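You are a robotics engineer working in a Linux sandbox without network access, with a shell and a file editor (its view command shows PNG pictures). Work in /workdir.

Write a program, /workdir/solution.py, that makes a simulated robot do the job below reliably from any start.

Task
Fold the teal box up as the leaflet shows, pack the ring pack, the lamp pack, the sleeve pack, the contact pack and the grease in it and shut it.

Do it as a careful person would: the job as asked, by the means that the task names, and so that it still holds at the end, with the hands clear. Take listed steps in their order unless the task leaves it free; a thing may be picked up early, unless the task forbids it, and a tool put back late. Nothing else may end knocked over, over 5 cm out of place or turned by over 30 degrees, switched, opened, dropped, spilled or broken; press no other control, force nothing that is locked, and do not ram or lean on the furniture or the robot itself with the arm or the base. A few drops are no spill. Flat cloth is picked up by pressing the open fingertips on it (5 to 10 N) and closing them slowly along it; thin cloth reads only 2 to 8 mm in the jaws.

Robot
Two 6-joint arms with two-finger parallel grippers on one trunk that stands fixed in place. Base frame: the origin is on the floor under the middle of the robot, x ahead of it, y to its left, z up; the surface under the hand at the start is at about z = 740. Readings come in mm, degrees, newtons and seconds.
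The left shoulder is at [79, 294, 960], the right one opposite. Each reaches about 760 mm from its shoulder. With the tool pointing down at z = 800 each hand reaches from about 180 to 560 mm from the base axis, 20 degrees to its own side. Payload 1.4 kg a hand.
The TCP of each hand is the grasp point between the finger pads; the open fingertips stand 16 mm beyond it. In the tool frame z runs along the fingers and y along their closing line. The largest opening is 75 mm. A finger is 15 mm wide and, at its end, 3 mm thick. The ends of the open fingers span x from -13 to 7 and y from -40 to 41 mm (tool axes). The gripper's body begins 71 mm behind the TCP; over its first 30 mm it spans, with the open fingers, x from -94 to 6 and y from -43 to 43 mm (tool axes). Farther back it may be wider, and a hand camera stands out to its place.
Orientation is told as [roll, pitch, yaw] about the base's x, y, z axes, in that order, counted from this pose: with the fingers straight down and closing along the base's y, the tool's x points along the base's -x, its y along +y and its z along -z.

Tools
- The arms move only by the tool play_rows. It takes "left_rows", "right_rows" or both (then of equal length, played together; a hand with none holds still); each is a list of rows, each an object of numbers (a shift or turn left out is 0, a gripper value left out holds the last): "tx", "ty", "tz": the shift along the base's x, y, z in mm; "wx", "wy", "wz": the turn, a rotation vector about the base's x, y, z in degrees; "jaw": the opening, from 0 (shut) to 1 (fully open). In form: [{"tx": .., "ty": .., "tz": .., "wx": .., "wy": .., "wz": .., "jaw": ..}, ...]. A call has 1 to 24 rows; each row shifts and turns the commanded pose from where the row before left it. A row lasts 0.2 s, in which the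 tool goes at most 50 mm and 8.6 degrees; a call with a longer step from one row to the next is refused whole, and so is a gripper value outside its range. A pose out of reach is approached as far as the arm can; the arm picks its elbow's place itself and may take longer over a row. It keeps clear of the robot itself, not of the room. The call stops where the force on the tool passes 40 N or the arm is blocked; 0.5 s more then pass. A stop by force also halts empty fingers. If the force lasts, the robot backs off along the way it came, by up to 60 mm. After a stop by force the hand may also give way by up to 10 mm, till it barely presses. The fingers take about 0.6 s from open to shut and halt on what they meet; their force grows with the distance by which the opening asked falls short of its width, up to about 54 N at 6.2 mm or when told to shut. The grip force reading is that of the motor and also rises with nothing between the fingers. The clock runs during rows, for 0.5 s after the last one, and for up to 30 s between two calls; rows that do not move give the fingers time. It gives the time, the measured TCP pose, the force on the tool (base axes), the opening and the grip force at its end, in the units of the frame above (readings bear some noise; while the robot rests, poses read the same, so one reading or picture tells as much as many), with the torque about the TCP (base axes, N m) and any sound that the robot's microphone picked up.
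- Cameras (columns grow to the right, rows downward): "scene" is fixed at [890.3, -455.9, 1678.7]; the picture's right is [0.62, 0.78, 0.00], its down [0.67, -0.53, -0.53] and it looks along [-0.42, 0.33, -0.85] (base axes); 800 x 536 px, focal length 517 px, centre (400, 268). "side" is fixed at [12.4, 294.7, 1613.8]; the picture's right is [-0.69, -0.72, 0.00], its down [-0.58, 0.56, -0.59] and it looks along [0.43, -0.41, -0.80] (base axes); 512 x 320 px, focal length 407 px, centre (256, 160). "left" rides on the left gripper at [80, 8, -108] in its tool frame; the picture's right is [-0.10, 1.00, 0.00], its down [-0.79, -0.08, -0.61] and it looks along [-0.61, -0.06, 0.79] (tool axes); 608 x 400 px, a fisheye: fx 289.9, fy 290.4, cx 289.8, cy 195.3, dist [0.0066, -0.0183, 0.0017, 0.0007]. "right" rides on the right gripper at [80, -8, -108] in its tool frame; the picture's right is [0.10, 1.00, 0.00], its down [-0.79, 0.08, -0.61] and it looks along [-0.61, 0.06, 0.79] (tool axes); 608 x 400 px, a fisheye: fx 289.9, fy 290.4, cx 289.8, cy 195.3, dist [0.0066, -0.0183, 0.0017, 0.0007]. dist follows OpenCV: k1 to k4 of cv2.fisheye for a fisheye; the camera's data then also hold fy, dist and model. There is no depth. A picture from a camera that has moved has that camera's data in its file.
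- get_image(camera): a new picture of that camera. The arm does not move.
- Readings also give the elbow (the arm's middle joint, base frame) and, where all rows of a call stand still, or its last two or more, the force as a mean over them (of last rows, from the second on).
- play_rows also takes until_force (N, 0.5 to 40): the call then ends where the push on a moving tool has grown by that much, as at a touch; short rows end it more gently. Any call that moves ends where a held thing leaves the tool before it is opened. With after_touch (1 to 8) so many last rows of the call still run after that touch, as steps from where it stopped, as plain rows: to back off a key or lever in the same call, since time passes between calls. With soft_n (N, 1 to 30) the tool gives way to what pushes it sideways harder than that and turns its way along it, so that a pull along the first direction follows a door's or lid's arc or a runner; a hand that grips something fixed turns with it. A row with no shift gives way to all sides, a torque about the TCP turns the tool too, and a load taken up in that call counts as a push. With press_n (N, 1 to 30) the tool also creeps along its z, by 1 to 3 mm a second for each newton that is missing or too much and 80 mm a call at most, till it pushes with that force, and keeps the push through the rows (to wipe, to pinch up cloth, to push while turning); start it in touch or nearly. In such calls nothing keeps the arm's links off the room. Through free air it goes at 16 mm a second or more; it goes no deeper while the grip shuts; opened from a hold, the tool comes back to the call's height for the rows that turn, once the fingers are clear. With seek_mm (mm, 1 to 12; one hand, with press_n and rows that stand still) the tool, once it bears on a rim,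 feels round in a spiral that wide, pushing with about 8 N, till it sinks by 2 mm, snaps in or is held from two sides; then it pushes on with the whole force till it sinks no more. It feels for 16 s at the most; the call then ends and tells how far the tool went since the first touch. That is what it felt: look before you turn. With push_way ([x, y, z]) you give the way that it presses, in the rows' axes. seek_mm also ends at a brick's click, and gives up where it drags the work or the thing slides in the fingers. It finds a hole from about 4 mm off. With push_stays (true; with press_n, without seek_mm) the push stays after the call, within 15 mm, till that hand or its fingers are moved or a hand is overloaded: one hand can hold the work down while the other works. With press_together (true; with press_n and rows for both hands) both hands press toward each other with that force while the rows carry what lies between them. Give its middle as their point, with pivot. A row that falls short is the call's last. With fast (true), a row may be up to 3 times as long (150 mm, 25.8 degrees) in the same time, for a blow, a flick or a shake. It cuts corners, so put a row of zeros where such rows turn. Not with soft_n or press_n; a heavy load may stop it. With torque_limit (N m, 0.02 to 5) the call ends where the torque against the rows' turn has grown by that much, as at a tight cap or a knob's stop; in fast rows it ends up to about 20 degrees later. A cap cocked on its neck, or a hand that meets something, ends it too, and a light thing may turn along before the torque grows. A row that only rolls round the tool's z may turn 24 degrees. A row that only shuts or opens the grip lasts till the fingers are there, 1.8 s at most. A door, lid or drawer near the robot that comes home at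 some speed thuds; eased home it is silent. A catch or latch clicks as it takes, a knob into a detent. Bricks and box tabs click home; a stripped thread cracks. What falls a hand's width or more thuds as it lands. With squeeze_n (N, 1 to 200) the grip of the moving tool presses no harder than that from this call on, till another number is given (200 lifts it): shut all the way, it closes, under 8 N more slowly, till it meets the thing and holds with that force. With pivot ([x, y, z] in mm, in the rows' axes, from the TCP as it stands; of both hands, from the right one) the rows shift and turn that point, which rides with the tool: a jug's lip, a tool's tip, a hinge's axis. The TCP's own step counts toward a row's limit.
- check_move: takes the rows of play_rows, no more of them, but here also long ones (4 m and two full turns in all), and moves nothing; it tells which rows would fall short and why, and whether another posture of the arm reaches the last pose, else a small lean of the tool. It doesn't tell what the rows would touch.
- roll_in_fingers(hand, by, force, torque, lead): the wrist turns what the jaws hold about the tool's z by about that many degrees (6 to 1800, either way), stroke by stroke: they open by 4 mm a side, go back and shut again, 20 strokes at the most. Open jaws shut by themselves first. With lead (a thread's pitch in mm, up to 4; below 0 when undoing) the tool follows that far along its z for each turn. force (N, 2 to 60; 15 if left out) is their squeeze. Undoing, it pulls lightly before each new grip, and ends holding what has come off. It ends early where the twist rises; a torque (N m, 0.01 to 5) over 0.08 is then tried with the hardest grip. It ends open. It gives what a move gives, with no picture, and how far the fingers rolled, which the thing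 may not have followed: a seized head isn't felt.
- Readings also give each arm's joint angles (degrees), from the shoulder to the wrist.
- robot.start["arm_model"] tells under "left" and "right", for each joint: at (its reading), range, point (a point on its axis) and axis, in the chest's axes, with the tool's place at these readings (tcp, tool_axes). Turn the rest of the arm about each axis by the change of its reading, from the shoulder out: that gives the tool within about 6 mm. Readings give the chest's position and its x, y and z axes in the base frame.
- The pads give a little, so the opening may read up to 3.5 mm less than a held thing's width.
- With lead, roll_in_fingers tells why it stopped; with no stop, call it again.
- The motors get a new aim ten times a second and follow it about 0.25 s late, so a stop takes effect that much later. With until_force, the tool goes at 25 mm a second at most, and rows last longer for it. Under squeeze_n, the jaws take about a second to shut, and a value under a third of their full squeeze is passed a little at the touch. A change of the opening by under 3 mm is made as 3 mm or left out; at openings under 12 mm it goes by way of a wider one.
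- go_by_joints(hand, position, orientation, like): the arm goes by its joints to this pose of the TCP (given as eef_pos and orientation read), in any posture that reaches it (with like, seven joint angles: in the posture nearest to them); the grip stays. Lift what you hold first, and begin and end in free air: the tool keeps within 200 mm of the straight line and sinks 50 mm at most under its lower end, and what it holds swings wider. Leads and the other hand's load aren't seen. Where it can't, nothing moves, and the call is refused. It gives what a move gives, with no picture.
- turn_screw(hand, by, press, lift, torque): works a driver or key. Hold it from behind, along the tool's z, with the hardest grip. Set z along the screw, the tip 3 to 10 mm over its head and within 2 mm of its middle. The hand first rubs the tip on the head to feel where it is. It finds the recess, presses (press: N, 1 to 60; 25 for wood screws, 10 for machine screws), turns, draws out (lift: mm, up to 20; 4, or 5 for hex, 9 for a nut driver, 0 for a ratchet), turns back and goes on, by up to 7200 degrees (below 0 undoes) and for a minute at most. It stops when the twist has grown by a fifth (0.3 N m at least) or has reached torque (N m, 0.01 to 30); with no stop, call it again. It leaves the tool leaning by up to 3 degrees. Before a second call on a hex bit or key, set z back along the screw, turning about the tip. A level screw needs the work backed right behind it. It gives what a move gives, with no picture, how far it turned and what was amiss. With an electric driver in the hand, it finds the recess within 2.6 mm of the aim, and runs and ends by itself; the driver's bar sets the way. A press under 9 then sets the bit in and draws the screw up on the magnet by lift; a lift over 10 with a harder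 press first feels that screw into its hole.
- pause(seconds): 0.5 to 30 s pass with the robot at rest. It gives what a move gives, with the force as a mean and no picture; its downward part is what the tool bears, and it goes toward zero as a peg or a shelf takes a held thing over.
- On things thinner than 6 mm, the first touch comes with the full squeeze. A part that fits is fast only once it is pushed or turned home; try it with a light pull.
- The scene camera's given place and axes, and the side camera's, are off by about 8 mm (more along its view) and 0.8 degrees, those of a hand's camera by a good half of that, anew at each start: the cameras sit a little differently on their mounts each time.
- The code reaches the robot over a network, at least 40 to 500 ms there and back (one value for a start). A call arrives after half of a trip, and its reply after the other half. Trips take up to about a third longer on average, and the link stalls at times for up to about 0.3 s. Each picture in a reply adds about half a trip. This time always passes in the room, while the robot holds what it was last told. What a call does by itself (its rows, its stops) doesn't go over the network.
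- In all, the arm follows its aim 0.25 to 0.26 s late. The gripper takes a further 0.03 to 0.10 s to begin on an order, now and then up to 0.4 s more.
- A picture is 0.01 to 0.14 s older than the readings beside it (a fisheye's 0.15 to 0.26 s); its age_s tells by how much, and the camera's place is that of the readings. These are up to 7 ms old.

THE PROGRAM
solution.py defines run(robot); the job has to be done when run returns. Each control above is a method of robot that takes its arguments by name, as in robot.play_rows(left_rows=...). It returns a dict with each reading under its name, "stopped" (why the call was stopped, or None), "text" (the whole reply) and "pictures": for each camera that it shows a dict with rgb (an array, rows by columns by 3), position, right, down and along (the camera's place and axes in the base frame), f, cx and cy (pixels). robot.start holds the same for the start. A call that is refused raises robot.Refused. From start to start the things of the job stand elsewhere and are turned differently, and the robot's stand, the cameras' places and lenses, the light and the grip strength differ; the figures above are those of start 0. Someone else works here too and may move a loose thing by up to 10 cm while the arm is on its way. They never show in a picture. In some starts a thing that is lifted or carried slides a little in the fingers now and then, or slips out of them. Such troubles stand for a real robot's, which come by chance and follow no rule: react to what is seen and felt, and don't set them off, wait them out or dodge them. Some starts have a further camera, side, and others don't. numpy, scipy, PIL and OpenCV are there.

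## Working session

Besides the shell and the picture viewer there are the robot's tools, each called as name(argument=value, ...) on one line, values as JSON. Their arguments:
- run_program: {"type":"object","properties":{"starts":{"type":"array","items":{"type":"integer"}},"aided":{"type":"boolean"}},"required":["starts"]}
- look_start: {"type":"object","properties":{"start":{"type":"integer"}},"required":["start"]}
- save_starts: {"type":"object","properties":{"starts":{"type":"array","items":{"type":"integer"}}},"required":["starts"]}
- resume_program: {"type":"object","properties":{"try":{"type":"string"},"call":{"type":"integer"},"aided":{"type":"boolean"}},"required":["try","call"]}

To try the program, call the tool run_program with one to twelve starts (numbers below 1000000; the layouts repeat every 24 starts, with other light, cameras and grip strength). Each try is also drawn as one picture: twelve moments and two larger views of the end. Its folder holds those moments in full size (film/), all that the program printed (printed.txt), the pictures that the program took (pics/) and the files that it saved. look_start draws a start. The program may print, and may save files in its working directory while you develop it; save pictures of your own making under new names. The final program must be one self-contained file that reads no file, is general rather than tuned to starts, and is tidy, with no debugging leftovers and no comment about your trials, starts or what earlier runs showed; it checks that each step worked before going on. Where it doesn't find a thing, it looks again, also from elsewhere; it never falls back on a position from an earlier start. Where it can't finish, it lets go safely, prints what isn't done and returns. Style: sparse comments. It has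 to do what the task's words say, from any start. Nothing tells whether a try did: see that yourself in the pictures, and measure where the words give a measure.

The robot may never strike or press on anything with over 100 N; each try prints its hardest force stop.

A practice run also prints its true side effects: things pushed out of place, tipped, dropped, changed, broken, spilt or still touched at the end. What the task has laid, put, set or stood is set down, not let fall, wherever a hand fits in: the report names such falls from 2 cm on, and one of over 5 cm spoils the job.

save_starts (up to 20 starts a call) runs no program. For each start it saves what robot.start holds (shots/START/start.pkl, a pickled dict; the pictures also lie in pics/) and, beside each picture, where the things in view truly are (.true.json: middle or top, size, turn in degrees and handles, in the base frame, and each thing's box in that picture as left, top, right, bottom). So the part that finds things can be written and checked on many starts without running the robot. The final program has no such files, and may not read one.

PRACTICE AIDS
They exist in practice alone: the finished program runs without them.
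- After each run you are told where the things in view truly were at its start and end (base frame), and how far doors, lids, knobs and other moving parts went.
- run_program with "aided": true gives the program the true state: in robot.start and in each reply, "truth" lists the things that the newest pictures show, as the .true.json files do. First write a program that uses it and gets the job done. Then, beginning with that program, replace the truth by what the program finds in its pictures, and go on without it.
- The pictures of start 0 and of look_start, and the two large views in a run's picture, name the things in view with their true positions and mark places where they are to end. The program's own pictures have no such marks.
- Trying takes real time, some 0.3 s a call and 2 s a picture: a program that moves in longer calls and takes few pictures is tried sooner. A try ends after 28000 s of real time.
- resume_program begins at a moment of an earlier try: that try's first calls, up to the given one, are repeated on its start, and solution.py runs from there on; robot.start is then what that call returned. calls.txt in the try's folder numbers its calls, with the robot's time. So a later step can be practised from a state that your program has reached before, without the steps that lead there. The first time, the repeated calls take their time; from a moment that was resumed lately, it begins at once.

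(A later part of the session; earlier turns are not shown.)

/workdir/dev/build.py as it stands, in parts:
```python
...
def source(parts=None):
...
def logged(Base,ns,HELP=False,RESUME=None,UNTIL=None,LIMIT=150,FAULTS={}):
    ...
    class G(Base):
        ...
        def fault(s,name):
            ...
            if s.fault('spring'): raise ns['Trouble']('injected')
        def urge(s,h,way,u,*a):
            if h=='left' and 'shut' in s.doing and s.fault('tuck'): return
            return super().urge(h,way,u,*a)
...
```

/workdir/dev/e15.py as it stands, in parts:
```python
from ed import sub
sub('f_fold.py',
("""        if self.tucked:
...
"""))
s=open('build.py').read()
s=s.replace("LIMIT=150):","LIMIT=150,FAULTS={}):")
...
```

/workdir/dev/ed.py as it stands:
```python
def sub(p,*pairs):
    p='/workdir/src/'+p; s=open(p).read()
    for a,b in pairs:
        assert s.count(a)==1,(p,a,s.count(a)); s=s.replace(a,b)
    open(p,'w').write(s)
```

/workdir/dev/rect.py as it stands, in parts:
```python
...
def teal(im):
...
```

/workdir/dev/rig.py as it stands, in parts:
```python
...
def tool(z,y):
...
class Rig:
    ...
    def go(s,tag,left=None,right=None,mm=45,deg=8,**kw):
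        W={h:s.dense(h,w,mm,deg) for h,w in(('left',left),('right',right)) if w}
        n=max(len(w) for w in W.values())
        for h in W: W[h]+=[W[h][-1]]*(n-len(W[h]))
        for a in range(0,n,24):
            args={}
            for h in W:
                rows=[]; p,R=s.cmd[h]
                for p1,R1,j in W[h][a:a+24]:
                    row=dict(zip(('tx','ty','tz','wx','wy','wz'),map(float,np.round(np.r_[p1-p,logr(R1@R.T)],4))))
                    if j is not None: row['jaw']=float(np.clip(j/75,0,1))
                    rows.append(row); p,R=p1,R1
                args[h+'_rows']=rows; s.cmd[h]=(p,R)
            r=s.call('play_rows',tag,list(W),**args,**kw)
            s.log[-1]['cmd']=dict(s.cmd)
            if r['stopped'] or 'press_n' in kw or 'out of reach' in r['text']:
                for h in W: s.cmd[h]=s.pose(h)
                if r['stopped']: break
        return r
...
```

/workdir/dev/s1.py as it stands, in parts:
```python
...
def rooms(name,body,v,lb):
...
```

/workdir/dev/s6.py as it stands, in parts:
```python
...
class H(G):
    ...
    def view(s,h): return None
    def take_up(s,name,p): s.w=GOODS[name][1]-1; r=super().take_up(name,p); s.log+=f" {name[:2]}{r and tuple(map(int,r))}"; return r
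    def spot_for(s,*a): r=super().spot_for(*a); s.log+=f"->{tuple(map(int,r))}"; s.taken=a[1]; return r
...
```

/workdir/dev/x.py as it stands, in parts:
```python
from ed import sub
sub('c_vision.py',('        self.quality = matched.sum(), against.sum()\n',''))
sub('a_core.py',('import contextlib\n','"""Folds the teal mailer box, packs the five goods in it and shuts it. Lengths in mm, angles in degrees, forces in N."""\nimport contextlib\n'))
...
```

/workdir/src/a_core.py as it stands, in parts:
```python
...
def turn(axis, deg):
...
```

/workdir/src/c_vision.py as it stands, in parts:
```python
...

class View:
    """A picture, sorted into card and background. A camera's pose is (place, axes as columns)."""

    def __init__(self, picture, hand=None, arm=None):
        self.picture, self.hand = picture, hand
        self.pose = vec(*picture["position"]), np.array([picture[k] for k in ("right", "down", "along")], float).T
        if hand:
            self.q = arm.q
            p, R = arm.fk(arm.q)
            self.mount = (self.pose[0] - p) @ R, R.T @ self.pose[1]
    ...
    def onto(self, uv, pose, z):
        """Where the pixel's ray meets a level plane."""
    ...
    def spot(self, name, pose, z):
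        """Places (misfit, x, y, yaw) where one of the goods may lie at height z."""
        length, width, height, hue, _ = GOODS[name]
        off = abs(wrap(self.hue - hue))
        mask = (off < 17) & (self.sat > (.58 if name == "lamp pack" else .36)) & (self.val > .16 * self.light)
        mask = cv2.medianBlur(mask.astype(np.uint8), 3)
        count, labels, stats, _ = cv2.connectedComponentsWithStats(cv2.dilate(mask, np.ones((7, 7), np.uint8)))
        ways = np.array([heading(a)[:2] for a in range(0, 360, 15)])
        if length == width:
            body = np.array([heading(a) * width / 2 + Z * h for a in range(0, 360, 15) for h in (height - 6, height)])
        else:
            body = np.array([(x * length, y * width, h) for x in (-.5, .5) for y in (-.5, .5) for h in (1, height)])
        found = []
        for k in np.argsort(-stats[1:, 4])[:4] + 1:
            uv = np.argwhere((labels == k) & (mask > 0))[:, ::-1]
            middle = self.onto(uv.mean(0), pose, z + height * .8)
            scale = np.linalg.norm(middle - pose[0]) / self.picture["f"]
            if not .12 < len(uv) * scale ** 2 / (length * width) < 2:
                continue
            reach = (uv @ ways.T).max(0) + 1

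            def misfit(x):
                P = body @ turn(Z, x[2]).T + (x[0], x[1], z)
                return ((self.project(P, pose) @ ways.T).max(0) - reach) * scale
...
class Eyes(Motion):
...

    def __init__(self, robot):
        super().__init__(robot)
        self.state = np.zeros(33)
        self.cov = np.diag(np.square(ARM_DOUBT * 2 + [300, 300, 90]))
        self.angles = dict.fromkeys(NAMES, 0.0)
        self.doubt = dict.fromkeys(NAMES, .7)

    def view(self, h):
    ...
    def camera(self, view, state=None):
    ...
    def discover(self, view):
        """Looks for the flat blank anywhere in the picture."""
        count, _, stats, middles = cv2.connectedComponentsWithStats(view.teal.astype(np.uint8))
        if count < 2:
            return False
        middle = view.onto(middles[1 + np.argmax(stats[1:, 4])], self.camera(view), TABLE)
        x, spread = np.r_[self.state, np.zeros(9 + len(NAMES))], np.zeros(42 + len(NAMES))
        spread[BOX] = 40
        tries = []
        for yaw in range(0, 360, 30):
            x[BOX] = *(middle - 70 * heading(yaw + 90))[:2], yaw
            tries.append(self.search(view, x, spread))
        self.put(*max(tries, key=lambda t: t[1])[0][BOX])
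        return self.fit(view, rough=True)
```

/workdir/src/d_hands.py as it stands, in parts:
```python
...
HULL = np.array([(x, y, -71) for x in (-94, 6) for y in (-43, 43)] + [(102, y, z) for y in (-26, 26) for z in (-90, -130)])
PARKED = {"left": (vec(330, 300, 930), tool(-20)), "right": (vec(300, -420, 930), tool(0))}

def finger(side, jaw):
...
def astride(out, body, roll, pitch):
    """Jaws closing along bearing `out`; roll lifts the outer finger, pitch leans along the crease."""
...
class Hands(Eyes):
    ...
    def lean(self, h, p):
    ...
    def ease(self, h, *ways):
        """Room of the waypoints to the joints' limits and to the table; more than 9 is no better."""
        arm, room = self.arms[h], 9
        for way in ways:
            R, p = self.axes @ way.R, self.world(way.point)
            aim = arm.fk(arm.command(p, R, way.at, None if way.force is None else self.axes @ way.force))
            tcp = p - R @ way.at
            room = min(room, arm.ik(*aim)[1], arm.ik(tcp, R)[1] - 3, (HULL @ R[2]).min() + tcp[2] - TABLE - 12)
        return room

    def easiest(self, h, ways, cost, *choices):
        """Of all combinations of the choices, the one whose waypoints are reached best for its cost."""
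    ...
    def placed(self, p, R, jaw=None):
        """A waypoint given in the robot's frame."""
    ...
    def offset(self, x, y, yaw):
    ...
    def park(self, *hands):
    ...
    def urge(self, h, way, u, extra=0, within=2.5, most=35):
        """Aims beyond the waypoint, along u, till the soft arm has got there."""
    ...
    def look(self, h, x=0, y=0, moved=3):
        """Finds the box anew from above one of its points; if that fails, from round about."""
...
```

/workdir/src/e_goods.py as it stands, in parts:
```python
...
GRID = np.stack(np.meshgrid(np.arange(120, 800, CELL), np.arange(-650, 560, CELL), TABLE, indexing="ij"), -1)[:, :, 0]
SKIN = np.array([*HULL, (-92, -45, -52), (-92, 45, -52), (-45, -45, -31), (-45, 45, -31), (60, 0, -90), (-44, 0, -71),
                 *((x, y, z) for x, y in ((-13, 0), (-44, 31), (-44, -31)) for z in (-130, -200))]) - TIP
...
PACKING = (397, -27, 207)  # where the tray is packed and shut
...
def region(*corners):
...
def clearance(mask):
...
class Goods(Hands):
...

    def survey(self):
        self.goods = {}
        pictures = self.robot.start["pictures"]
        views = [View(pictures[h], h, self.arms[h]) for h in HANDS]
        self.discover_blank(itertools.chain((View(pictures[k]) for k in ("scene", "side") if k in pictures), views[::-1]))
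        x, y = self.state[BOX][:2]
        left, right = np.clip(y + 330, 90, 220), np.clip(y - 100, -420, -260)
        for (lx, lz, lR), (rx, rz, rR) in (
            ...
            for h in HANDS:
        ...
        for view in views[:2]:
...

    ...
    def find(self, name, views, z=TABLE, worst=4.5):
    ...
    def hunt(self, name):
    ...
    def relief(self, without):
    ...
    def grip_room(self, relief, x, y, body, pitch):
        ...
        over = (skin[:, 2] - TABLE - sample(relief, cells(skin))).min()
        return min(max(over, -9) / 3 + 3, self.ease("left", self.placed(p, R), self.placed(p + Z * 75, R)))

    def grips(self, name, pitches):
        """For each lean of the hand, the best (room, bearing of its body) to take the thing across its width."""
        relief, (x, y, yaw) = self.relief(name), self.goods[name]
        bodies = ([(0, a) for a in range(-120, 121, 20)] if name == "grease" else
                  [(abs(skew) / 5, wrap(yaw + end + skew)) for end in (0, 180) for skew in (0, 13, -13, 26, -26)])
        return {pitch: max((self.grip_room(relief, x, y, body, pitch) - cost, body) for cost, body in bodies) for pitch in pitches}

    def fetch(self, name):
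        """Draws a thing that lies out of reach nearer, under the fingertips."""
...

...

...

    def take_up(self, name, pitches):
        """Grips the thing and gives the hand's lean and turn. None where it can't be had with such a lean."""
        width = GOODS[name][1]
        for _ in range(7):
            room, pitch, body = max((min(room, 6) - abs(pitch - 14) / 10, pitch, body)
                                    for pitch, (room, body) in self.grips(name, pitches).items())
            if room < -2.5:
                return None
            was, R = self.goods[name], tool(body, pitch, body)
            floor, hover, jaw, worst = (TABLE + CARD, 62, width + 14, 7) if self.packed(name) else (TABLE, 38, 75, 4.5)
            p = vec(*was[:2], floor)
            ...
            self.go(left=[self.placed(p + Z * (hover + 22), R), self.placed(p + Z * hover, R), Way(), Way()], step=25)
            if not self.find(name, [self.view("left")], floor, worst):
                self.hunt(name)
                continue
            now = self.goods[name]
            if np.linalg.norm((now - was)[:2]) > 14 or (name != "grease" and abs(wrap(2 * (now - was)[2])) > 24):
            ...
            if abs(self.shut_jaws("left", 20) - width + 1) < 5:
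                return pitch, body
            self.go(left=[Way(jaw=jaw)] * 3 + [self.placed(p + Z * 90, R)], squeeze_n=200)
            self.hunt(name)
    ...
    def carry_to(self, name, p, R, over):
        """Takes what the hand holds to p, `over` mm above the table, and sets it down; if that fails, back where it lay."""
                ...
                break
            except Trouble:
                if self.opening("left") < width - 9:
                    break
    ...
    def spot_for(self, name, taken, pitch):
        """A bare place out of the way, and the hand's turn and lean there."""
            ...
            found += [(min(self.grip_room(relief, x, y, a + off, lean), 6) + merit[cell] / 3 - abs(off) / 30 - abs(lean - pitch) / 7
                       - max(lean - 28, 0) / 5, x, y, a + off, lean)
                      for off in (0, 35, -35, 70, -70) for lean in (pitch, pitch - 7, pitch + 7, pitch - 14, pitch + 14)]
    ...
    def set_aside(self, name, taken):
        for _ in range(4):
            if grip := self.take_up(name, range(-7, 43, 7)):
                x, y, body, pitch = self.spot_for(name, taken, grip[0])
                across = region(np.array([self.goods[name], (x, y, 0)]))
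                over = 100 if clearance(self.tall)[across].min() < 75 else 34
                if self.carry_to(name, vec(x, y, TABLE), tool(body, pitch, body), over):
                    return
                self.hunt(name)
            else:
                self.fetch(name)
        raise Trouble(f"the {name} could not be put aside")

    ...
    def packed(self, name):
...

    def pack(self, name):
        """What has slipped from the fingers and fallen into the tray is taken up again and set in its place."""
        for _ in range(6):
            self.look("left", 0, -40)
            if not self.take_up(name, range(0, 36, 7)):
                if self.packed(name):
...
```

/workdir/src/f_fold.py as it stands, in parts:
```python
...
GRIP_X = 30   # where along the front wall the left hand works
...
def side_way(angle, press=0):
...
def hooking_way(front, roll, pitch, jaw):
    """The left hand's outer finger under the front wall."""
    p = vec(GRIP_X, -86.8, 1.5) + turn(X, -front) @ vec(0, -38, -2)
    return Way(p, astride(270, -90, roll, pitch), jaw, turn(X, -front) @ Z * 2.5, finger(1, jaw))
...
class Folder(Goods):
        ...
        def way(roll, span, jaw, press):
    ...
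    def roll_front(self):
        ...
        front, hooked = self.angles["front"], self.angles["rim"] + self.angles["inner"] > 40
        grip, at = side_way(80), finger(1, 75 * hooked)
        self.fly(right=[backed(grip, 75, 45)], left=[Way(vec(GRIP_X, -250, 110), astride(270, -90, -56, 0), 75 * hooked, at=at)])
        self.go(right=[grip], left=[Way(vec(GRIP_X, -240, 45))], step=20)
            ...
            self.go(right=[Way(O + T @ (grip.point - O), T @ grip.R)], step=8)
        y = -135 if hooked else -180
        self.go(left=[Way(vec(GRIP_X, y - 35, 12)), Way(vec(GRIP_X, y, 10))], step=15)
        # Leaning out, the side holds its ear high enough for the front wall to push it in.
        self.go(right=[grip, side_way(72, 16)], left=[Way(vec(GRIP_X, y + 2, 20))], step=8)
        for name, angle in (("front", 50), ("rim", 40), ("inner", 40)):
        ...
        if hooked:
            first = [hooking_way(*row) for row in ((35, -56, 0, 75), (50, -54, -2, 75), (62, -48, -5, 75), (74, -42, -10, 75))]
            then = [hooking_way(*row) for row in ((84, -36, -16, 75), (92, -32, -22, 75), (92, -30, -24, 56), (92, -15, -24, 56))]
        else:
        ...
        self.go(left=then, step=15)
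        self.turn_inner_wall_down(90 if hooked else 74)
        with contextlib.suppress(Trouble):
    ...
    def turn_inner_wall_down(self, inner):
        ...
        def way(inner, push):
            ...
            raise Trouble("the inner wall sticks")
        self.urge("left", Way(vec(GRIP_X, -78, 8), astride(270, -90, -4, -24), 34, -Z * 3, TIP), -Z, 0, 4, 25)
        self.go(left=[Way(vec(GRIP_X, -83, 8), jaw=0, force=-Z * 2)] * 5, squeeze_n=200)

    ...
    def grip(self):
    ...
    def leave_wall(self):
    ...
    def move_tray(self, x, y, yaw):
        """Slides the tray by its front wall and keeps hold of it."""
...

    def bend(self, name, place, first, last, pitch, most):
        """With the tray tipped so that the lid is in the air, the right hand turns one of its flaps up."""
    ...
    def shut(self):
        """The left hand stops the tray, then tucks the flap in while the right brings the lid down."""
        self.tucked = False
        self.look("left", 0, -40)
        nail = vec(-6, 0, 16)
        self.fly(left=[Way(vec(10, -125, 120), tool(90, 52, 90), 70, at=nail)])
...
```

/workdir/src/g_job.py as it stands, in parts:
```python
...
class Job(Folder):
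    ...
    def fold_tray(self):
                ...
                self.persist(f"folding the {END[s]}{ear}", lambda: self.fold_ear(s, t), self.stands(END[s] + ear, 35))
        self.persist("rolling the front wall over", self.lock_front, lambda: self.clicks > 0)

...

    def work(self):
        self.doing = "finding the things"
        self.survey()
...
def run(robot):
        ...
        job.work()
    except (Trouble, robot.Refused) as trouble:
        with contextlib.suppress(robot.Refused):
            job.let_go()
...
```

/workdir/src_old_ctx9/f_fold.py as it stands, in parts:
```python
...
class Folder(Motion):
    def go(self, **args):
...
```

```bash
cd /workdir; for d in runs/079_start{241,250,254,259,264,268,270,271}; do echo $d; grep -h "turn_inner" $d/out.txt | cut -c1-190 | sed 's/turn_inner_wall_down//; s/stopped in row//; s/(left hand): the held thing left the tool; the comman/SLIP/'; done; cat runs/078_start259/printed.txt | head; sed -n '225,300p' runs/078_start259/calls.txt | tr '\n' ';' | sed 's/play_rows/p/g'
```

```text
runs/079_start241
#203  t=444 l[31 -41 62] e[1 0 14] F[-2 -1 6] o54/1 | T=71 LFe=115 L=84
#204  t=447 l[28 -43 76] e[-2 1 2] F[0 0 0] o52/0 | T=63 I=8 LFe=97
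#205  t=450 l[31 -46 40] e[1 -5 -3] F[1 -1 4] o53/2 | F=88 T=97 I=17 LFe=90 L=90
#206  t=451 STOP  3 SLIP l[28 -71 27] e[-2 7 19] F[-1 2 1] o35/2 | I=43
#207  t=454 l[29 -73 13] e[-1 5 5] F[4 -11 4] o32/2 r[103 34 31] e[1 -1 1] F[3 1 20] o2/55 | 439,-207,190 F=89 I=54
#208  t=455 l[29 -72 11] e[-1 6 8] F[-1 1 4] o32/2 | 439,-206,190 I=55
#209  t=456 l[29 -84 11] e[-1 -1 3] F[-1 1 4] o9/56 | 440,-205,191 F=90 T=70 I=110 L=89
runs/079_start250
#176  t=358 l[32 -49 59] e[2 -8 11] F[3 -3 8] o54/0 | I=13 T=78 F=90 LFe=116 L=88
#177  t=360 l[30 -48 68] e[0 -5 -3] F[2 -2 1] o54/0 | I=7 T=73 LFe=94 L=87
#178  t=363 l[31 -53 39] e[1 -10 0] F[-1 1 8] o51/0 | I=25 T=98 LFe=91 L=90
#179  t=365 l[27 -72 15] e[-3 6 7] F[-3 10 2] o34/1 | I=53 T=97 LFe=90
#180  t=366 l[28 -71 10] e[-2 7 10] F[0 0 5] o34/1 | I=54 T=98
#181  t=368 l[29 -83 10] e[-1 0 2] F[-2 6 6] o9/48 | 433,-205,189 I=110 T=70
runs/079_start254
#182  t=338 l[29 -46 57] e[-1 -5 10] F[4 -6 8] o55/1 | I=13 T=82 LFe=109 L=89
#183  t=340 l[28 -45 69] e[-2 -3 -1] F[-1 1 2] o54/0 | I=7 T=74 LFe=90
#184  t=342 l[29 -52 40] e[-1 -9 1] F[-1 2 6] o52/2 | I=26 T=98 L=90
#185  t=344 l[28 -70 28] e[-2 8 20] F[4 -5 5] o34/1 | I=42
#186  t=345 l[26 -70 6] e[-4 8 20] F[2 -3 10] o34/3 | I=54 T=97
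#187  t=347 l[26 -81 8] e[-4 2 0] F[-1 2 1] o11/46 | 437,-209,188 I=108 T=70
runs/079_start259
#186  t=412 l[35 -49 42] e[5 -9 -5] F[1 0 6] o54/0 | T=98 F=90 I=17 LFe=91 L=90
#187  t=414 STOP  3 SLIP l[33 -72 37] e[3 6 29] F[-1 3 0] o33/4 | I=32 LFe=90
#188  t=415 l[32 -73 27] e[2 5 19] F[5 -12 9] o33/3 r[103 35 31] e[1 0 2] F[-2 1 19] o2/56 | I=41
#189  t=417 l[31 -72 3] e[1 6 16] F[2 -4 10] o33/2 | I=55
#190  t=419 l[30 -78 5] e[0 5 -3] F[-1 0 2] o19/42 | T=79 F=89 I=89
runs/079_start264
#167  t=359 l[34 -46 60] e[4 -5 12] F[1 -3 8] o54/1 | T=75 I=13 LFe=116 L=86
#168  t=362 l[31 -47 71] e[1 -3 -1] F[2 -3 2] o52/0 | T=69 I=7 LFe=92 L=88
#169  t=365 l[33 -51 39] e[3 -9 -1] F[0 1 6] o53/1 | F=89 T=98 I=24 LFe=90 L=90
#170  t=366 l[33 -68 28] e[3 10 20] F[-1 4 7] o34/2 | F=90 I=40
#171  t=367 l[30 -69 4] e[0 9 17] F[2 -4 10] o34/3 | T=97 I=54
#172  t=369 l[31 -79 6] e[1 4 -2] F[0 -4 2] o12/51 | T=70 I=107
runs/079_start268
#172  t=329 l[31 -45 53] e[1 -4 6] F[0 -3 6] o54/1 | T=83 L=90 LFe=109
#173  t=331 l[29 -40 65] e[-1 1 1] F[0 1 1] o54/0 | T=77 I=7 L=89 LFe=90
#174  t=334 l[29 -55 28] e[-1 -10 -6] F[-1 2 6] o49/1 | T=98 I=36 L=90
#175  t=336 l[30 -72 17] e[0 6 9] F[3 -5 5] o34/1 | I=49
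#176  t=336 l[30 -71 6] e[0 7 8] F[1 -3 6] o34/2 | T=97 I=54
#177  t=339 l[29 -83 6] e[-1 0 -2] F[-3 4 3] o9/49 | T=70 I=110
runs/079_start270
#225  t=461 l[33 -45 47] e[3 -5 0] F[3 -6 5] o54/1 | F=89 L=90 I=12 T=95 LFe=90
#226  t=463 l[31 -41 60] e[1 -1 2] F[1 0 1] o53/0 | L=89 I=7 T=86
#227  t=466 l[30 -63 26] e[0 -14 -4] F[0 2 5] o46/2 | F=88 L=90 I=48 T=97
#228  t=468 l[32 -74 18] e[2 4 10] F[-1 -2 4] o34/1 | I=51
#229  t=470 l[30 -76 6] e[0 2 9] F[2 -4 2] o35/1 | F=89 I=59 T=96
#230  t=472 l[29 -85 8] e[-1 -2 0] F[-4 8 3] o9/57 | 434,-202,189 t1 z742 F=90 I=110 T=70
runs/079_start271
#146  t=279 l[33 -49 55] e[3 -9 7] F[1 -2 7] o54/0 | F=90 I=13 T=82 L=89 LFe=109
#147  t=281 l[31 -46 66] e[1 -5 0] F[-1 2 2] o54/0 | I=7 T=76 LFe=90
#148  t=284 l[31 -57 32] e[1 -13 -3] F[0 0 5] o49/1 | I=33 T=97 L=90
#149  t=285 l[31 -74 26] e[1 4 18] F[0 0 6] o34/2 | I=41 T=98
#150  t=287 l[28 -74 3] e[-2 4 15] F[0 0 9] o34/3 | I=54 T=97
#151  t=288 l[28 -86 7] e[-2 -3 -1] F[-3 7 3] o9/56 | 441,-200,188 I=110 T=70
rolling the front wall over: stopped in row 3 (left hand): the force on the tool passed its limit at 40 N (the readings are from after the stop); the commanded pose is now the measured one
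rolling the front wall over: the front wall fell back
rolling the front wall over: the front wall fell back
Not done: rolling the front wall over (it failed every time), and all that comes after it.
225 478.0 s p;226 481.5 s p;227 481.8 s get_image;228 485.2 s p;229 488.8 s p;230 489.2 s get_image;231 491.5 s p;232 491.9 s get_image;233 495.4 s p;234 497.1 s p;235 499.1 s p;236 501.8 s p;237 504.6 s p;238 506.8 s p;239 509.2 s p;240 511.8 s p;241 514.9 s p;242 517.3 s p;243 520.9 s p;244 522.1 s p;245 525.0 s p;246 526.6 s p;247 529.3 s p;248 532.3 s p;249 533.4 s go_by_joints;250 536.8 s p;251 537.9 s go_by_joints;252 539.7 s p;253 540.1 s get_image;254 541.8 s p;255 545.3 s p;256 545.6 s get_image;257 549.0 s p;258 550.2 s p;259 551.9 s p;260 553.2 s p;261 554.8 s p;262 555.9 s p;263 556.9 s go_by_joints;264 558.0 s p;265 559.0 s go_by_joints;
```

```bash
cd /workdir; sed -n '/== 10/,/== 11/p' runs/079_start259/out.txt | cut -c1-230; sed -n '/== 10/,/== 11/p' runs/079_start267/out.txt | cut -c1-200
```

```text
== 10 rolling the front wall over after #173 real 23
#174 rise t=385 r[0 63 108] e[-2 -1 -2] F[3 -1 -3] o0/40 | 
#175 look t=387 r[109 34 180] e[-2 0 5] F[-1 1 0] o0/39 | 
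 fit right ok 215/0 e[0.8 -2.1 0.3] RFe:54/74
#177 roll_front t=391 l[31 -250 107] e[1 0 -3] F[0 0 0] o0/43 r[117 61 101] e[-1 0 2] F[4 -1 1] o45/0 | 
#178 roll_front t=393 l[32 -240 47] e[2 0 2] F[2 -2 2] o0/43 r[106 35 33] e[0 0 4] F[3 -2 4] o45/0 | 
#179 roll_front t=394 r[106 34 32] e[0 -1 3] F[1 0 0] o2/56 | 438,-207,192 R=80
#180 roll_front t=396 r[109 38 52] e[3 -1 -3] F[5 -3 -2] o2/56 | 434,-207,192 t5 z758 R=79
#181 roll_front t=398 l[30 -179 11] e[0 1 1] F[2 -4 4] o0/43 | 434,-208,192 t5 z758 
#182 roll_front t=402 l[30 -181 14] e[0 -3 -6] F[-1 0 -2] o0/43 r[115 34 29] e[5 -1 1] F[-1 -1 17] o2/56 | 437,-208,191 t3 z746 R=76 T=4 F=9 I=4
#183 roll_front t=405 l[31 -110 87] e[1 -6 -5] F[3 -6 -1] o0/42 | 437,-208,191 RFe=83 R=73 T=7 F=71 I=6 LFe=82
#184 roll_front t=407 r[103 34 31] e[2 -1 2] F[1 1 15] o2/56 | RFe=89 R=90 T=6 F=72 I=5
#185 roll_front t=410 l[35 -48 70] e[5 -8 1] F[-3 2 7] o57/0 | RFe=90 T=62 F=91 I=14 LFe=110 L=80
#186 turn_inner_wall_down t=412 l[35 -49 42] e[5 -9 -5] F[1 0 6] o54/0 | T=98 F=90 I=17 LFe=91 L=90
#187 turn_inner_wall_down t=414 STOP stopped in row 3 (left hand): the held thing left the tool; the comman l[33 -72 37] e[3 6 29] F[-1 3 0] o33/4 | I=32 LFe=90
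#188 turn_inner_wall_down t=415 l[32 -73 27] e[2 5 19] F[5 -12 9] o33/3 r[103 35 31] e[1 0 2] F[-2 1 19] o2/56 | I=41
#189 turn_inner_wall_down t=417 l[31 -72 3] e[1 6 16] F[2 -4 10] o33/2 | I=55
#190 turn_inner_wall_down t=419 l[30 -78 5] e[0 5 -3] F[-1 0 2] o19/42 | T=79 F=89 I=89
#191 roll_front t=422 r[109 91 107] e[-1 -1 -3] F[-5 1 -1] o35/0 | 437,-207,191 t1 z744 T=72 F=90 I=108 B=-2 L=89
#192 park t=425 r[177 179 185] e[0 -1 -5] F[0 0 -1] o35/0 | 
#193 slide t=428 l[59 -198 8] e[1 4 0] F[-1 4 1] o9/43 | 400,-89,205 t3 z746 B=-3
#194 press_tabs t=429 l[32 -79 8] e[2 4 0] F[0 2 2] o9/8 | 400,-89,205 t3 z747 
#195 press_tabs t=432 l[40 -82 21] e[-2 1 -2] F[6 -7 2] o9/9 | 403,-88,205 t5 z750 T=76 I=105 B=0
#196 press_tabs t=435 ['heard: click, click'] l[-69 -83 64] e[1 0 -12] F[1 0 16] o9/8 | 401,-87,205 t2 z744 T=80 I=100
#197 press_tabs t=438 l[-68 -85 60] e[3 -1 -16] F[1 0 23] o9/9 | 401,-87,205 t1 z744 T=88 I=93
#198 press_tabs t=443 l[-67 -85 59] e[3 -2 -16] F[2 0 23] o9/9 | 401,-87,205 t1 z743 T=90 I=90
#199 press_tabs t=448 l[31 -85 102] e[1 -2 -8] F[0 0 -1] o75/0 | 401,-84,205 T=89
#200 look t=451 l[25 -129 170] e[2 -1 -5] F[-1 2 1] o75/0 | 
 fit left ok 184/0 e[-0.3 -2.7 -0.4] T:80/89 I:100/90
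== 11 bending the near wing after #201 real 29
== 10 rolling the front wall over after #155 real 21
#156 rise t=335 r[2 62 105] e[0 -1 -5] F[2 -1 -2] o0/43 | 
#157 look t=337 r[109 36 174] e[-2 -1 -1] F[3 1 -2] o0/42 | 
 fit right ok 205/0 e[1.2 -2.1 0.7] RFe:57/72 RBe:57/67
#159 roll_front t=341 l[31 -249 108] e[1 1 -2] F[0 0 -4] o0/44 r[118 60 100] e[0 0 1] F[0 0 0] o45/0 | 
#160 roll_front t=342 l[30 -240 45] e[0 0 0] F[2 -1 2] o0/44 r[103 35 32] e[-3 0 3] F[1 2 4] o45/0 | 
#161 roll_front t=345 r[105 35 31] e[-2 0 2] F[0 0 0] o2/57 | R=80
#162 roll_front t=346 r[107 38 53] e[1 0 -2] F[-1 -2 -2] o2/57 | 434,-199,191 t5 z759 R=78
#163 roll_front t=348 l[30 -179 12] e[0 1 2] F[2 -1 2] o0/44 | 435,-200,191 t5 z759 
#164 roll_front t=352 l[31 -180 13] e[1 -2 -7] F[-1 -1 -3] o0/44 r[117 34 27] e[6 -1 -1] F[-1 2 18] o2/57 | 435,-198,190 t2 z746 R=74 I=4 T=5 F=9
#165 roll_front t=355 l[31 -108 89] e[1 -3 -3] F[4 -8 0] o0/44 | 436,-198,190 R=72 RFe=84 I=6 T=7 F=73 LFe=83
#166 roll_front t=358 r[103 34 29] e[2 -1 0] F[1 1 16] o2/57 | R=90 RFe=89 T=6 F=74
#167 roll_front t=360 l[33 -45 70] e[3 -5 2] F[2 -8 6] o57/0 | RFe=90 I=14 L=81 T=63 F=90 LFe=109
#168 turn_inner_wall_down t=362 l[32 -47 42] e[2 -7 -5] F[0 0 5] o54/1 | I=16 L=90 T=98 LFe=90
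#169 turn_inner_wall_down t=364 l[30 -38 54] e[0 2 1] F[1 -4 1] o54/0 | I=10 L=89 T=90
#170 turn_inner_wall_down t=367 l[30 -64 21] e[0 -12 -5] F[1 -1 3] o42/2 | I=55 L=90 T=97 F=89
#171 turn_inner_wall_down t=369 l[28 -73 14] e[-2 5 6] F[-2 8 4] o34/2 | I=54
#172 turn_inner_wall_down t=370 l[30 -72 7] e[0 6 5] F[-1 1 3] o34/2 | I=55
#173 turn_inner_wall_down t=372 l[29 -84 7] e[-1 -1 -1] F[-1 3 2] o9/57 | RBe=66 I=110 L=89 T=71 F=90
#174 roll_front t=375 r[108 91 108] e[-2 -1 -2] F[-1 0 -1] o35/0 | 435,-198,190 t2 z744 B=-2 I=108 T=73
#175 park t=378 r[176 188 189] e[-2 -1 -1] F[3 -2 -2] o35/0 | 
FAULT spring
rolling the front wall over: injected
#176 let_go t=380 l[30 -85 7] e[1 -1 0] F[1 -2 0] o9/57 | 435,-197,190 t2 z744 
#177 let_go t=382 l[44 -86 105] e[0 1 -5] F[2 -8 -2] o75/0 | 435,-197,190 I=109 T=70
#178 let_go t=384 r[174 188 190] e[-1 0 0] F[1 0 0] o35/0 | 
#179 let_go t=385 r[174 188 190] e[0 0 0] F[1 0 0] o75/0 | 
#180 park t=389 l[14 -510 190] e[0 3 0] F[-6 2 2] o75/0 | B=-1 Lid=4
#181 restate t=390 | 
#182 park t=391 r[175 189 189] e[-2 -1 -1] F[-4 4 2] o75/0 | 
#183 restate t=392 | 
#184 look t=394 r[71 120 174] e[2 -1 -1] F[0 1 0] o75/0 | 
 fit right ok 267/1 e[0.4 -0.2 0.1] RBe:57/66 T:41/70
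#186 park t=396 r[172 195 190] e[0 0 0] F[-3 1 1] o75/0 | 
#187 look t=399 l[53 -115 178] e[3 0 3] F[2 -3 0] o75/0 | 
 fit left ok 289/0 e[0.6 -1.9 0.2] I:47/109 T:46/70 LFe:83/90
#189 park t=403 l[11 -508 189] e[-4 1 -1] F[-4 2 2] o75/0 | 
#190 look t=406 l[60 -81 177] e[0 -1 2] F[1 -2 0] o75/0 | 
 fit left ok 200/0 e[4.1 -2. -0.6] I:65/109
#192 look t=408 l[55 -152 174] e[0 0 -1] F[1 0 0] o75/0 | 
 fit left ok 266/0 e[1.8 -2.5 0.4] RBe:77/66 I:65/109
#194 take_wall t=412 l[60 -83 99] e[-1 0 2] F[-3 6 1] o44/0 | 
#195 take_wall t=413 l[27 -83 27] e[2 0 1] F[3 -12 0] o44/0 | 
#196 take_wall t=415 l[25 -81 28] e[0 2 2] F[2 -4 0] o8/57 | 435,-200,190 B=0 L=88 T=71
#197 slide t=418 l[55 -188 29] e[-1 5 3] F[0 3 1] o8/57 | 404,-88,204 
#198 press_tabs t=419 l[25 -79 29] e[0 4 3] F[0 3 0] o9/10 | B=-1
#199 press_tabs t=422 l[39 -83 31] e[-3 1 8] F[4 -9 4] o9/11 | 402,-86,205 I=107 T=73
#200 press_tabs t=425 ['heard: click, click'] l[-65 -89 65] e[6 -5 -11] F[-2 0 15] o9/10 | 396,-84,207 I=100 L=89 T=81
#201 press_tabs t=427 l[-63 -90 62] e[8 -6 -14] F[-1 1 24] o9/10 | B=0 I=99 T=82
#202 press_tabs t=433 l[-63 -90 62] e[8 -7 -14] F[-1 0 23] o9/10 | I=97 T=84
#203 press_tabs t=438 l[33 -83 105] e[3 0 -5] F[0 0 -2] o75/0 | 401,-84,205 I=96
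#204 look t=441 l[23 -128 173] e[0 0 -2] F[0 2 1] o75/0 | 
 fit left ok 181/1 e[-1.6 -2.6 0.1] RBe:77/66
== 11 bending the near wing after #205 real 28
```

```bash
cd /workdir/dev; cat > p17.py <<'EOF'
from ed import sub
sub('c_vision.py',
('''        count, labels, stats, _ = cv2.connectedComponentsWithStats(cv2.dilate(mask, np.ones((7, 7), np.uint8)))
''','''        joined = cv2.dilate(mask, np.ones((7, 7), np.uint8))
        without_leads = cv2.morphologyEx(ndimage.binary_fill_holes(joined).astype(np.uint8), cv2.MORPH_OPEN,
                                         cv2.getStructuringElement(cv2.MORPH_ELLIPSE, (23, 23)))
'''),
('''        for k in np.argsort(-stats[1:, 4])[:4] + 1:
            uv = np.argwhere((labels == k) & (mask > 0))[:, ::-1]
''','''        for patch in largest_patches(joined, 4) + largest_patches(without_leads, 2):
            uv = np.argwhere(patch & (mask > 0))[:, ::-1]
            if not len(uv):
                continue
'''),
('''class View:
''','''def largest_patches(mask, count):
    _, labels, stats, _ = cv2.connectedComponentsWithStats(mask)
    return [labels == k + 1 for k in np.argsort(-stats[1:, cv2.CC_STAT_AREA])[:count]]


class View:
'''),
('''        count, _, stats, middles = cv2.connectedComponentsWithStats(view.teal.astype(np.uint8))
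        if count < 2:
            return False
        middle = view.onto(middles[1 + np.argmax(stats[1:, 4])], self.camera(view), TABLE)
''','''        patches = largest_patches(view.teal.astype(np.uint8), 1)
        if not patches:
            return False
        middle = view.onto(np.argwhere(patches[0]).mean(0)[::-1], self.camera(view), TABLE)
'''))
sub('d_hands.py',
('''PARKED =''','''KNUCKLES = np.array([(x, y, -58) for x in (-92, 5) for y in (-63, 63)])   # of the open hand
PARKED ='''),
('''        """Room of the waypoints to the joints' limits and to the table; more than 9 is no better."""''',
'''        """Room of the waypoints to the joints' limits, the trunk and the table; more than 9 is no better."""'''),
('''tcp[2] - TABLE - 12)
''','''tcp[2] - TABLE - 12)
            if way.jaw == 75:
                room = min(room, ((KNUCKLES @ aim[1][0]).min() + aim[0][0] - 178) / 3)
'''))
sub('e_goods.py',
('''(-92, -45, -52), (-92, 45, -52), (-45''','''*KNUCKLES, (-45'''),
('''    def survey(self):
        self.goods = {}
''','''    def __init__(self, robot):
        super().__init__(robot)
        self.goods, self.failed_grips = {}, []

    def survey(self):
'''),
('''self.ease("left", self.placed(p, R), self.placed(p + Z * 75, R)))''','''self.ease("left", self.placed(p, R, 75), self.placed(p + Z * 75, R)))'''),
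('''    def grips(self, name, pitches):
        """For each lean of the hand, the best (room, bearing of its body) to take the thing across its width."""
''','''    def failures(self, *grip):
        return sum((abs(vec(*grip) - failed) < (30, 30, 25, 15)).all() for failed in self.failed_grips)

    def best_grip(self, name, pitches, least):
        """The bearing of the hand's body and its lean to take the thing across its width, if any has room enough."""
'''),
('''        return {pitch: max((self.grip_room(relief, x, y, body, pitch) - cost, body) for cost, body in bodies) for pitch in pitches}
''','''        rooms = {(body, pitch): min(self.grip_room(relief, x, y, body, pitch) - cost, 6) - abs(pitch - 14) / 10
                 for cost, body in bodies for pitch in pitches}
        return max((grip for grip in rooms if rooms[grip] >= least),
                   key=lambda grip: rooms[grip] - 3 * self.failures(x, y, *grip), default=None)
'''),
('''    def take_up(self, name, pitches):
        """Grips the thing and gives the hand's lean and turn. None where it can't be had with such a lean."""
        width = GOODS[name][1]
        for _ in range(7):
            room, pitch, body = max((min(room, 6) - abs(pitch - 14) / 10, pitch, body)
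                                    for pitch, (room, body) in self.grips(name, pitches).items())
            if room < -2.5:
                return None
            was, R = self.goods[name], tool(body, pitch, body)
''','''    def take_up(self, name, pitches, least=-2.5):
        """Grips the thing and gives the hand's turn and lean. None where it can't be had with such a lean."""
        width = GOODS[name][1]
        for attempt in range(7):
            if not (grip := self.best_grip(name, pitches, least)):
                return None
            was, R = self.goods[name], tool(*grip, grip[0])
            self.failed_grips.append((*was[:2], *grip))
'''),
('''            if not self.find(name, [self.view("left")], floor, worst):
                self.hunt(name)
                continue
            now''','''            if not self.find(name, [self.view("left")], floor, worst) and attempt < 3:
                self.hunt(name)
                continue
            now'''),
('''                return pitch, body
''','''                self.failed_grips.pop()
                return grip
'''),
('''            except Trouble:
                if self.opening''','''            except Trouble:
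                if self.opening'''),
('''- max(lean - 28, 0) / 5, x, y''','''- max(lean - 28, 0) / 5 - 3 * self.failures(x, y, a + off, lean), x, y'''),
('''            if grip := self.take_up(name, range(-7, 43, 7)):
                x, y, body, pitch = self.spot_for(name, taken, grip[0])
                across = region(np.array([self.goods[name], (x, y, 0)]))
                over = 100 if clearance(self.tall)[across].min() < 75 else 34
                if self.carry_to(name, vec(x, y, TABLE), tool(body, pitch, body), over):
                    return
                self.hunt(name)
            else:
                self.fetch(name)
''','''            near = self.goods[name][0] < 330
            if grip := self.take_up(name, range(-7, 43, 7), -20 if near else -2.5):
                x, y, body, pitch = self.spot_for(name, taken, grip[1])
                across = region(np.array([self.goods[name], (x, y, 0)]))
                over = 100 if clearance(self.relief(name) > 30)[across].min() < 75 else 34
                if self.carry_to(name, vec(x, y, TABLE), tool(body, pitch, body), over):
                    return
                self.failed_grips.append((x, y, body, pitch))
                self.hunt(name)
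            elif self.goods[name][0] >= 330:
                self.fetch(name)
'''),
('''        for _ in range(6):
            self.look("left", 0, -40)
''','''        for _ in range(6):
            self.face_tray()
'''),
('''    def pack(self, name):''','''    def face_tray(self):
        self.look("left", 0, -40)

    def pack(self, name):'''))
sub('f_fold.py',
('''vec(0, -38, -2)''','''vec(0, -42, -2)'''),
('''        grip, at = side_way(80), finger(1, 75 * hooked)
''','''        grip, jaw = side_way(80), 40 * hooked
'''),
('''astride(270, -90, -56, 0), 75 * hooked, at=at)])''','''astride(270, -90, -56, 0), jaw, at=finger(1, jaw))])'''),
('''        y = -135 if hooked else -180
        self.go(left=[Way(vec(GRIP_X, y - 35, 12)), Way(vec(GRIP_X, y, 10))], step=15)
''','''        self.go(left=[Way(vec(GRIP_X, -215, 12)), Way(vec(GRIP_X, -180, 10))], step=15)
'''),
('''left=[Way(vec(GRIP_X, y + 2, 20))]''','''left=[Way(vec(GRIP_X, -178, 20))]'''),
('''((35, -56, 0, 75), (50, -54, -2, 75), (62, -48, -5, 75), (74, -42, -10, 75))]''','''((35, -56, 0, 40), (50, -54, -2, 40), (62, -50, -5, 40), (74, -46, -10, 40))]'''),
('''((84, -36, -16, 75), (92, -32, -22, 75), (92, -30, -24, 56), (92, -15, -24, 56))]''','''((84, -42, -16, 40), (92, -36, -22, 42), (92, -28, -24, 46), (92, -18, -24, 48))]'''),
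('''        self.urge("left", Way(vec(GRIP_X, -78, 8), astride(270, -90, -4, -24), 34, -Z * 3, TIP), -Z, 0, 4, 25)
''','''        for z in (8, 1, -6, -12, -18):
            self.go(left=[Way(vec(GRIP_X, -78, z), astride(270, -90, -4, -24), 36, -Z * 3, TIP)], step=6)
            if self.tip("left")[2] < 13:
                break
'''),
('''    def bend(self, name''','''    def face_tray(self):
        """Looks at the tray, and slides it back if it has been pushed from where it is packed."""
        self.look("left", 0, -40)
        shift, spin = self.offset(*PACKING)
        if np.linalg.norm(shift) > 40 or abs(spin) > 15:
            self.move_tray(*PACKING)
            self.park("right")
            self.leave_wall()
            self.look("left", 0, -40)

    def bend(self, name'''),
('''        self.tucked = False
        self.look("left", 0, -40)
''','''        self.tucked = False
        self.face_tray()
'''))
sub('g_job.py',
('''lambda: self.clicks > 0)''','''lambda: self.clicks > 0, 5)'''),
('''    except (Trouble, robot.Refused) as trouble:
''','''    except Exception as trouble:
'''))
EOF
python3 p17.py; cd ..; grep -n "face_tray" src/*.py
```

```text
src/e_goods.py:273:    def face_tray(self):
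src/e_goods.py:279:            self.face_tray()
src/f_fold.py:340:    def face_tray(self):
src/f_fold.py:434:        self.face_tray()
```

```bash
cd /workdir/dev; cat > p17.py <<'EOF'
from ed import sub
s=open('/workdir/src/e_goods.py').read()
i=s.index('\n    def face_tray(self):'); j=s.index('    def pack(self, name):')
pack=s[j:]; open('/workdir/src/e_goods.py','w').write(s[:i])
sub('g_job.py',('    def work(self):',pack+'\n    def work(self):'))
sub('e_goods.py',
('''            near = self.goods[name][0] < 330
            if grip := self.take_up(name, range(-7, 43, 7), -20 if near else -2.5):
''','''            if grip := self.take_up(name, range(-7, 43, 7), -2.5 if self.can_fetch(name) else -20):
'''),
('elif self.goods[name][0] >= 330:','elif self.can_fetch(name):'),
('''    def fetch(self, name):''','''    def can_fetch(self, name):
        x, y, _ = self.goods[name]
        return x > np.polyval(self.edge, y) + 150

    def fetch(self, name):'''))
EOF
python3 p17.py; cd ..; tail -45 src/e_goods.py; cat dev/t.py | head -40
```

```text
        free = np.minimum(np.minimum(clearance(~self.bare | others), clearance(self.tall)), clearance(taken) + 14)
        reach = np.linalg.norm((GRID - self.arms["left"].base)[..., :2], axis=-1)
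        way = np.linalg.norm(GRID[..., :2] - self.goods[name][:2], axis=-1)
        merit = np.minimum(free, 58) - np.maximum(reach - 545, 0) / 3 - way / 60 - 99 * (free < 38)
        merit -= np.maximum(GRID[..., 1] - 200, 0) / 12
        relief, found = self.relief(name), []
        for _ in range(8):
            cell = np.unravel_index(np.argmax(merit), merit.shape)
            x, y, _ = GRID[cell]
            a = bearing(GRID[cell] - self.arms["left"].base)
            found += [(min(self.grip_room(relief, x, y, a + off, lean), 6) + merit[cell] / 3 - abs(off) / 30 - abs(lean - pitch) / 7
                       - max(lean - 28, 0) / 5 - 3 * self.failures(x, y, a + off, lean), x, y, a + off, lean)
                      for off in (0, 35, -35, 70, -70) for lean in (pitch, pitch - 7, pitch + 7, pitch - 14, pitch + 14)]
            merit[np.linalg.norm(GRID - GRID[cell], axis=-1) < 45] -= 99
        return max(found)[1:]

    def set_aside(self, name, taken):
        for _ in range(4):
            if grip := self.take_up(name, range(-7, 43, 7), -2.5 if self.can_fetch(name) else -20):
                x, y, body, pitch = self.spot_for(name, taken, grip[1])
                across = region(np.array([self.goods[name], (x, y, 0)]))
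                over = 100 if clearance(self.relief(name) > 30)[across].min() < 75 else 34
                if self.carry_to(name, vec(x, y, TABLE), tool(body, pitch, body), over):
                    return
                self.failed_grips.append((x, y, body, pitch))
                self.hunt(name)
            elif self.can_fetch(name):
                self.fetch(name)
        raise Trouble(f"the {name} could not be put aside")

    def clear_bench(self):
        """Puts aside whatever lies where the blank will be slid and folded."""
        taken = np.any([region(oblong(*patch)) for patch in NEEDED], 0)
        for share in np.linspace(0, 1, 6):
            place = self.state[BOX] + share * np.r_[(BENCH - self.state[BOX])[:2], self.offset(*BENCH)[1]]
            taken |= region(oblong(place, -165, -155, 165, 300), oblong(place, -108, -212, 108, 360))
        for name in sorted(GOODS, key=lambda name: -self.goods[name][1]):
            if (self.footprint(name) & taken).any():
                self.set_aside(name, taken)

    def in_tray(self, x, y):
        return (abs(self.local(vec(x, y, TABLE))[:2]) < (95, 78)).all()

    def packed(self, name):
        return self.angles["front"] > 45 and self.in_tray(*self.goods[name][:2])
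import build,geom,time,sys,pickle
exec(geom.src()); np.set_printoptions(precision=1,suppress=True)
G=geom.checked(Job,globals())
def new(cal='cal80'):
    g=G()
    for h,x in pickle.load(open(f'/workdir/dev/cache/{cal}.pkl','rb')).items(): g.arms[h].errors=x; g.state[SLOT[h]]=x; g.resync(h)
    g.doing=''; return g
if __name__=='__main__':
    for cal in sys.argv[1:] or ['cal80']:
        print(cal); g=new(cal); g.put(500,-250,170); t=time.time()
        g.fold_tray(); print(g.robot.t); g.fold_lid(); g.persist('shut',g.shut); print(g.robot.t,time.time()-t)
```

```bash
cd /workdir/dev; sed -i 's/def take_up(s,name,p): s.w=GOODS\[name\]\[1\]-1; r=super().take_up(name,p)/def take_up(s,name,*p): s.w=GOODS[name][1]-1; r=super().take_up(name,*p)/' s6.py; timeout 550 python3 s6.py '079_start25[059]' 079_start241 079_start254 2>&1 | cut -c1-420 | tail -40
```

```text
tart250  la(18, 14)->(415, 180, -18, 14) co(65, 14)->(310, 155, -30, 14) sl(-144, 35)->(575, 105, -20, 28)
    ri(-61, 14) la(-18, 14) sl(-20, 28) co(-43, 14) gr(-60, 0)
  /carry_to:996 room -6l-cam 
tart255  gr(-120, 14)->(335, 170, -25, 14) sl(42, 14)->(505, 120, -22, 14) co(58, 0)->(270, 110, -42, -7) ri(-1, 42)->(585, 170, 21, 28)
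    ri(8, 21) la(-13, 35) sl(-22, 14) co(-55, 0) gr(-120, 14)
tart259  gr(-80, 14)->(325, 165, -26, 14) ri(-5, 28)->(495, 155, 16, 28) co(42, 14)->(265, 100, -79, 14)
    ri(3, 14) laNone laNone laNone la(88, 14)->(490, 155, -18, 14) la(-18, 14) sl(41, 28) co(-79, 14) gr(-120, 14)
  /carry_to:996 room -1l-cam 
tart241  ri(75, 21)->(315, 200, -56, 21) gr(-120, 14)->(395, 215, -14, 28) la(35, 14)->(250, 85, -83, 14) co(-63, 42)->(565, 80, -23, 28) sl(-55, 28)->(280, 355, 84, 28)
    ri(-56, 14) la(-83, 14) sl(-82, 14) co(-23, 28) gr(-60, 28)
tart254  gr(-120, 14)->(350, 170, -24, 14) co(48, 14)->(460, 185, -16, 14) la(0, 14)->(505, 115, -22, 14)
    riNone riNone ri(-18, 35)->(560, 35, -62, 28) ri(-62, 28) la(-22, 14) sl(-47, 35) co(-16, 14) gr(-120, 14)
```

```bash
cd /workdir/dev; cat > v6.py <<'EOF'
# spot() on the saved hand pictures of a run, with the pictures' own poses
import build,json,glob,sys,time; exec(build.source('abc'))
from PIL import Image
np.set_printoptions(precision=1,suppress=True)
for f in sys.argv[2:]:
    k=json.load(open(f[:-4]+'.json')); k['rgb']=np.array(Image.open(f).convert('RGB'))
    v=View(k); t=time.time(); print(f[-25:],np.array(v.spot(sys.argv[1],v.pose,TABLE)).tolist(),round(time.time()-t,2))
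EOF
python3 v6.py grease ../runs/079_start259/pics/{521,524,530,537}_left.png | sed 's/\(\.[0-9]\)[0-9]*/\1/g'
```

```text
tart259/pics/521_left.png [[2.1, 342.4, 160.1, 3.1], [2.1, 342.4, 160.1, 3.1], [17.6, 366.9, 321.2, 511.6], [40.3, 1001.8, 700.0, -123.6], [44.4, 322.8, 211.5, -1.4]] 0.0
tart259/pics/524_left.png [[1.7, 341.3, 164.7, -6.6], [6.6, 398.2, 347.4, -10.3], [10.6, 418.8, 234.0, -16.3], [42.3, 315.3, 173.0, -4.1]] 0.0
tart259/pics/530_left.png [[1.7, 341.6, 165.9, 6.6], [6.7, 397.9, 347.5, 6.1], [10.7, 420.4, 234.4, -16.6], [42.4, 315.6, 173.3, -3.9]] 0.0
tart259/pics/537_left.png [[1.7, 341.0, 164.4, 6.3], [6.6, 399.3, 347.4, -14.2], [10.6, 418.5, 232.1, -31.8], [42.7, 315.9, 171.1, -4.2]] 0.0
```

```bash
cd /workdir/dev; python3 - <<'EOF'
s=open('build.py').read()
s=s.replace('''        def urge(s,h,way,u,*a):''','''        def go(s,*a,**k):
            f=sys._getframe(1).f_code.co_name
            if f=='turn_inner_wall_down' and (s.fault('mid') or k['left'][0].jaw==36 and s.fault('late') or k['left'][0].jaw==0 and s.fault('low')): raise ns['Trouble']('injected')
            if f=='roll_front' and len(k.get('right',()))==2 and k['right'][0] is k['right'][1] and s.fault('early'): raise ns['Trouble']('injected')
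            return super().go(*a,**k)
        def pack(s,name):
            if name=='contact pack' and s.fault('shove'): s.move_tray(425,-95,180); s.park('right'); s.leave_wall()
            return super().pack(name)
        def urge(s,h,way,u,*a):''')
open('build.py','w').write(s)
EOF
timeout 500 python3 t.py cal80 2>&1 | cut -c1-300 | tail -30; python3 build.py LIMIT=110 "FAULTS={297:['late'],299:['mid'],304:['low'],305:['late','shove'],308:['early'],309:['low','shove'],311:['mid'],298:['late']}"
```

```text
cal80
  raising the near side/bring:1135 body 6 ltable
  raising the far side/crack:1169 body 1 rtable
  folding the far front ear/hold:733 body 3 rRBe
  rolling the front wall over/rise:741 body 2 rRBe
  rolling the front wall over/turn_inner_wall_down:1312 body 5 lI
  rolling the front wall over/turn_inner_wall_down:1323 body 1 lI
  rolling the front wall over/turn_inner_wall_down:1326 body 2 lI
  rolling the front wall over/slide:1383 body 2 lI
  rolling the front wall over/press_tabs:1330 body 2 lI
  rolling the front wall over/press_tabs:1331 body 1 lI
  rolling the front wall over/press_tabs:1334 body 1 lI
  rolling the front wall over/press_tabs:1334 body -19 ltable
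  rolling the front wall over/press_tabs:1334 body -34 ltable
  rolling the front wall over/press_tabs:1334 body -34 ltable
  rolling the front wall over/press_tabs:1335 body -34 ltable
  rolling the front wall over/press_tabs:1336 room 2l-j4 body -4 ltable
303.4000000000001
  creasing the back ears/sweep:1253 body 3 rRw
  creasing the back ears/sweep:1255 body 4 rRw
  creasing the wings/hold:733 body 1 lR
  creasing the wings/rise:741 body 1 lRFe
561.6000000000003 11.290098428726196
```

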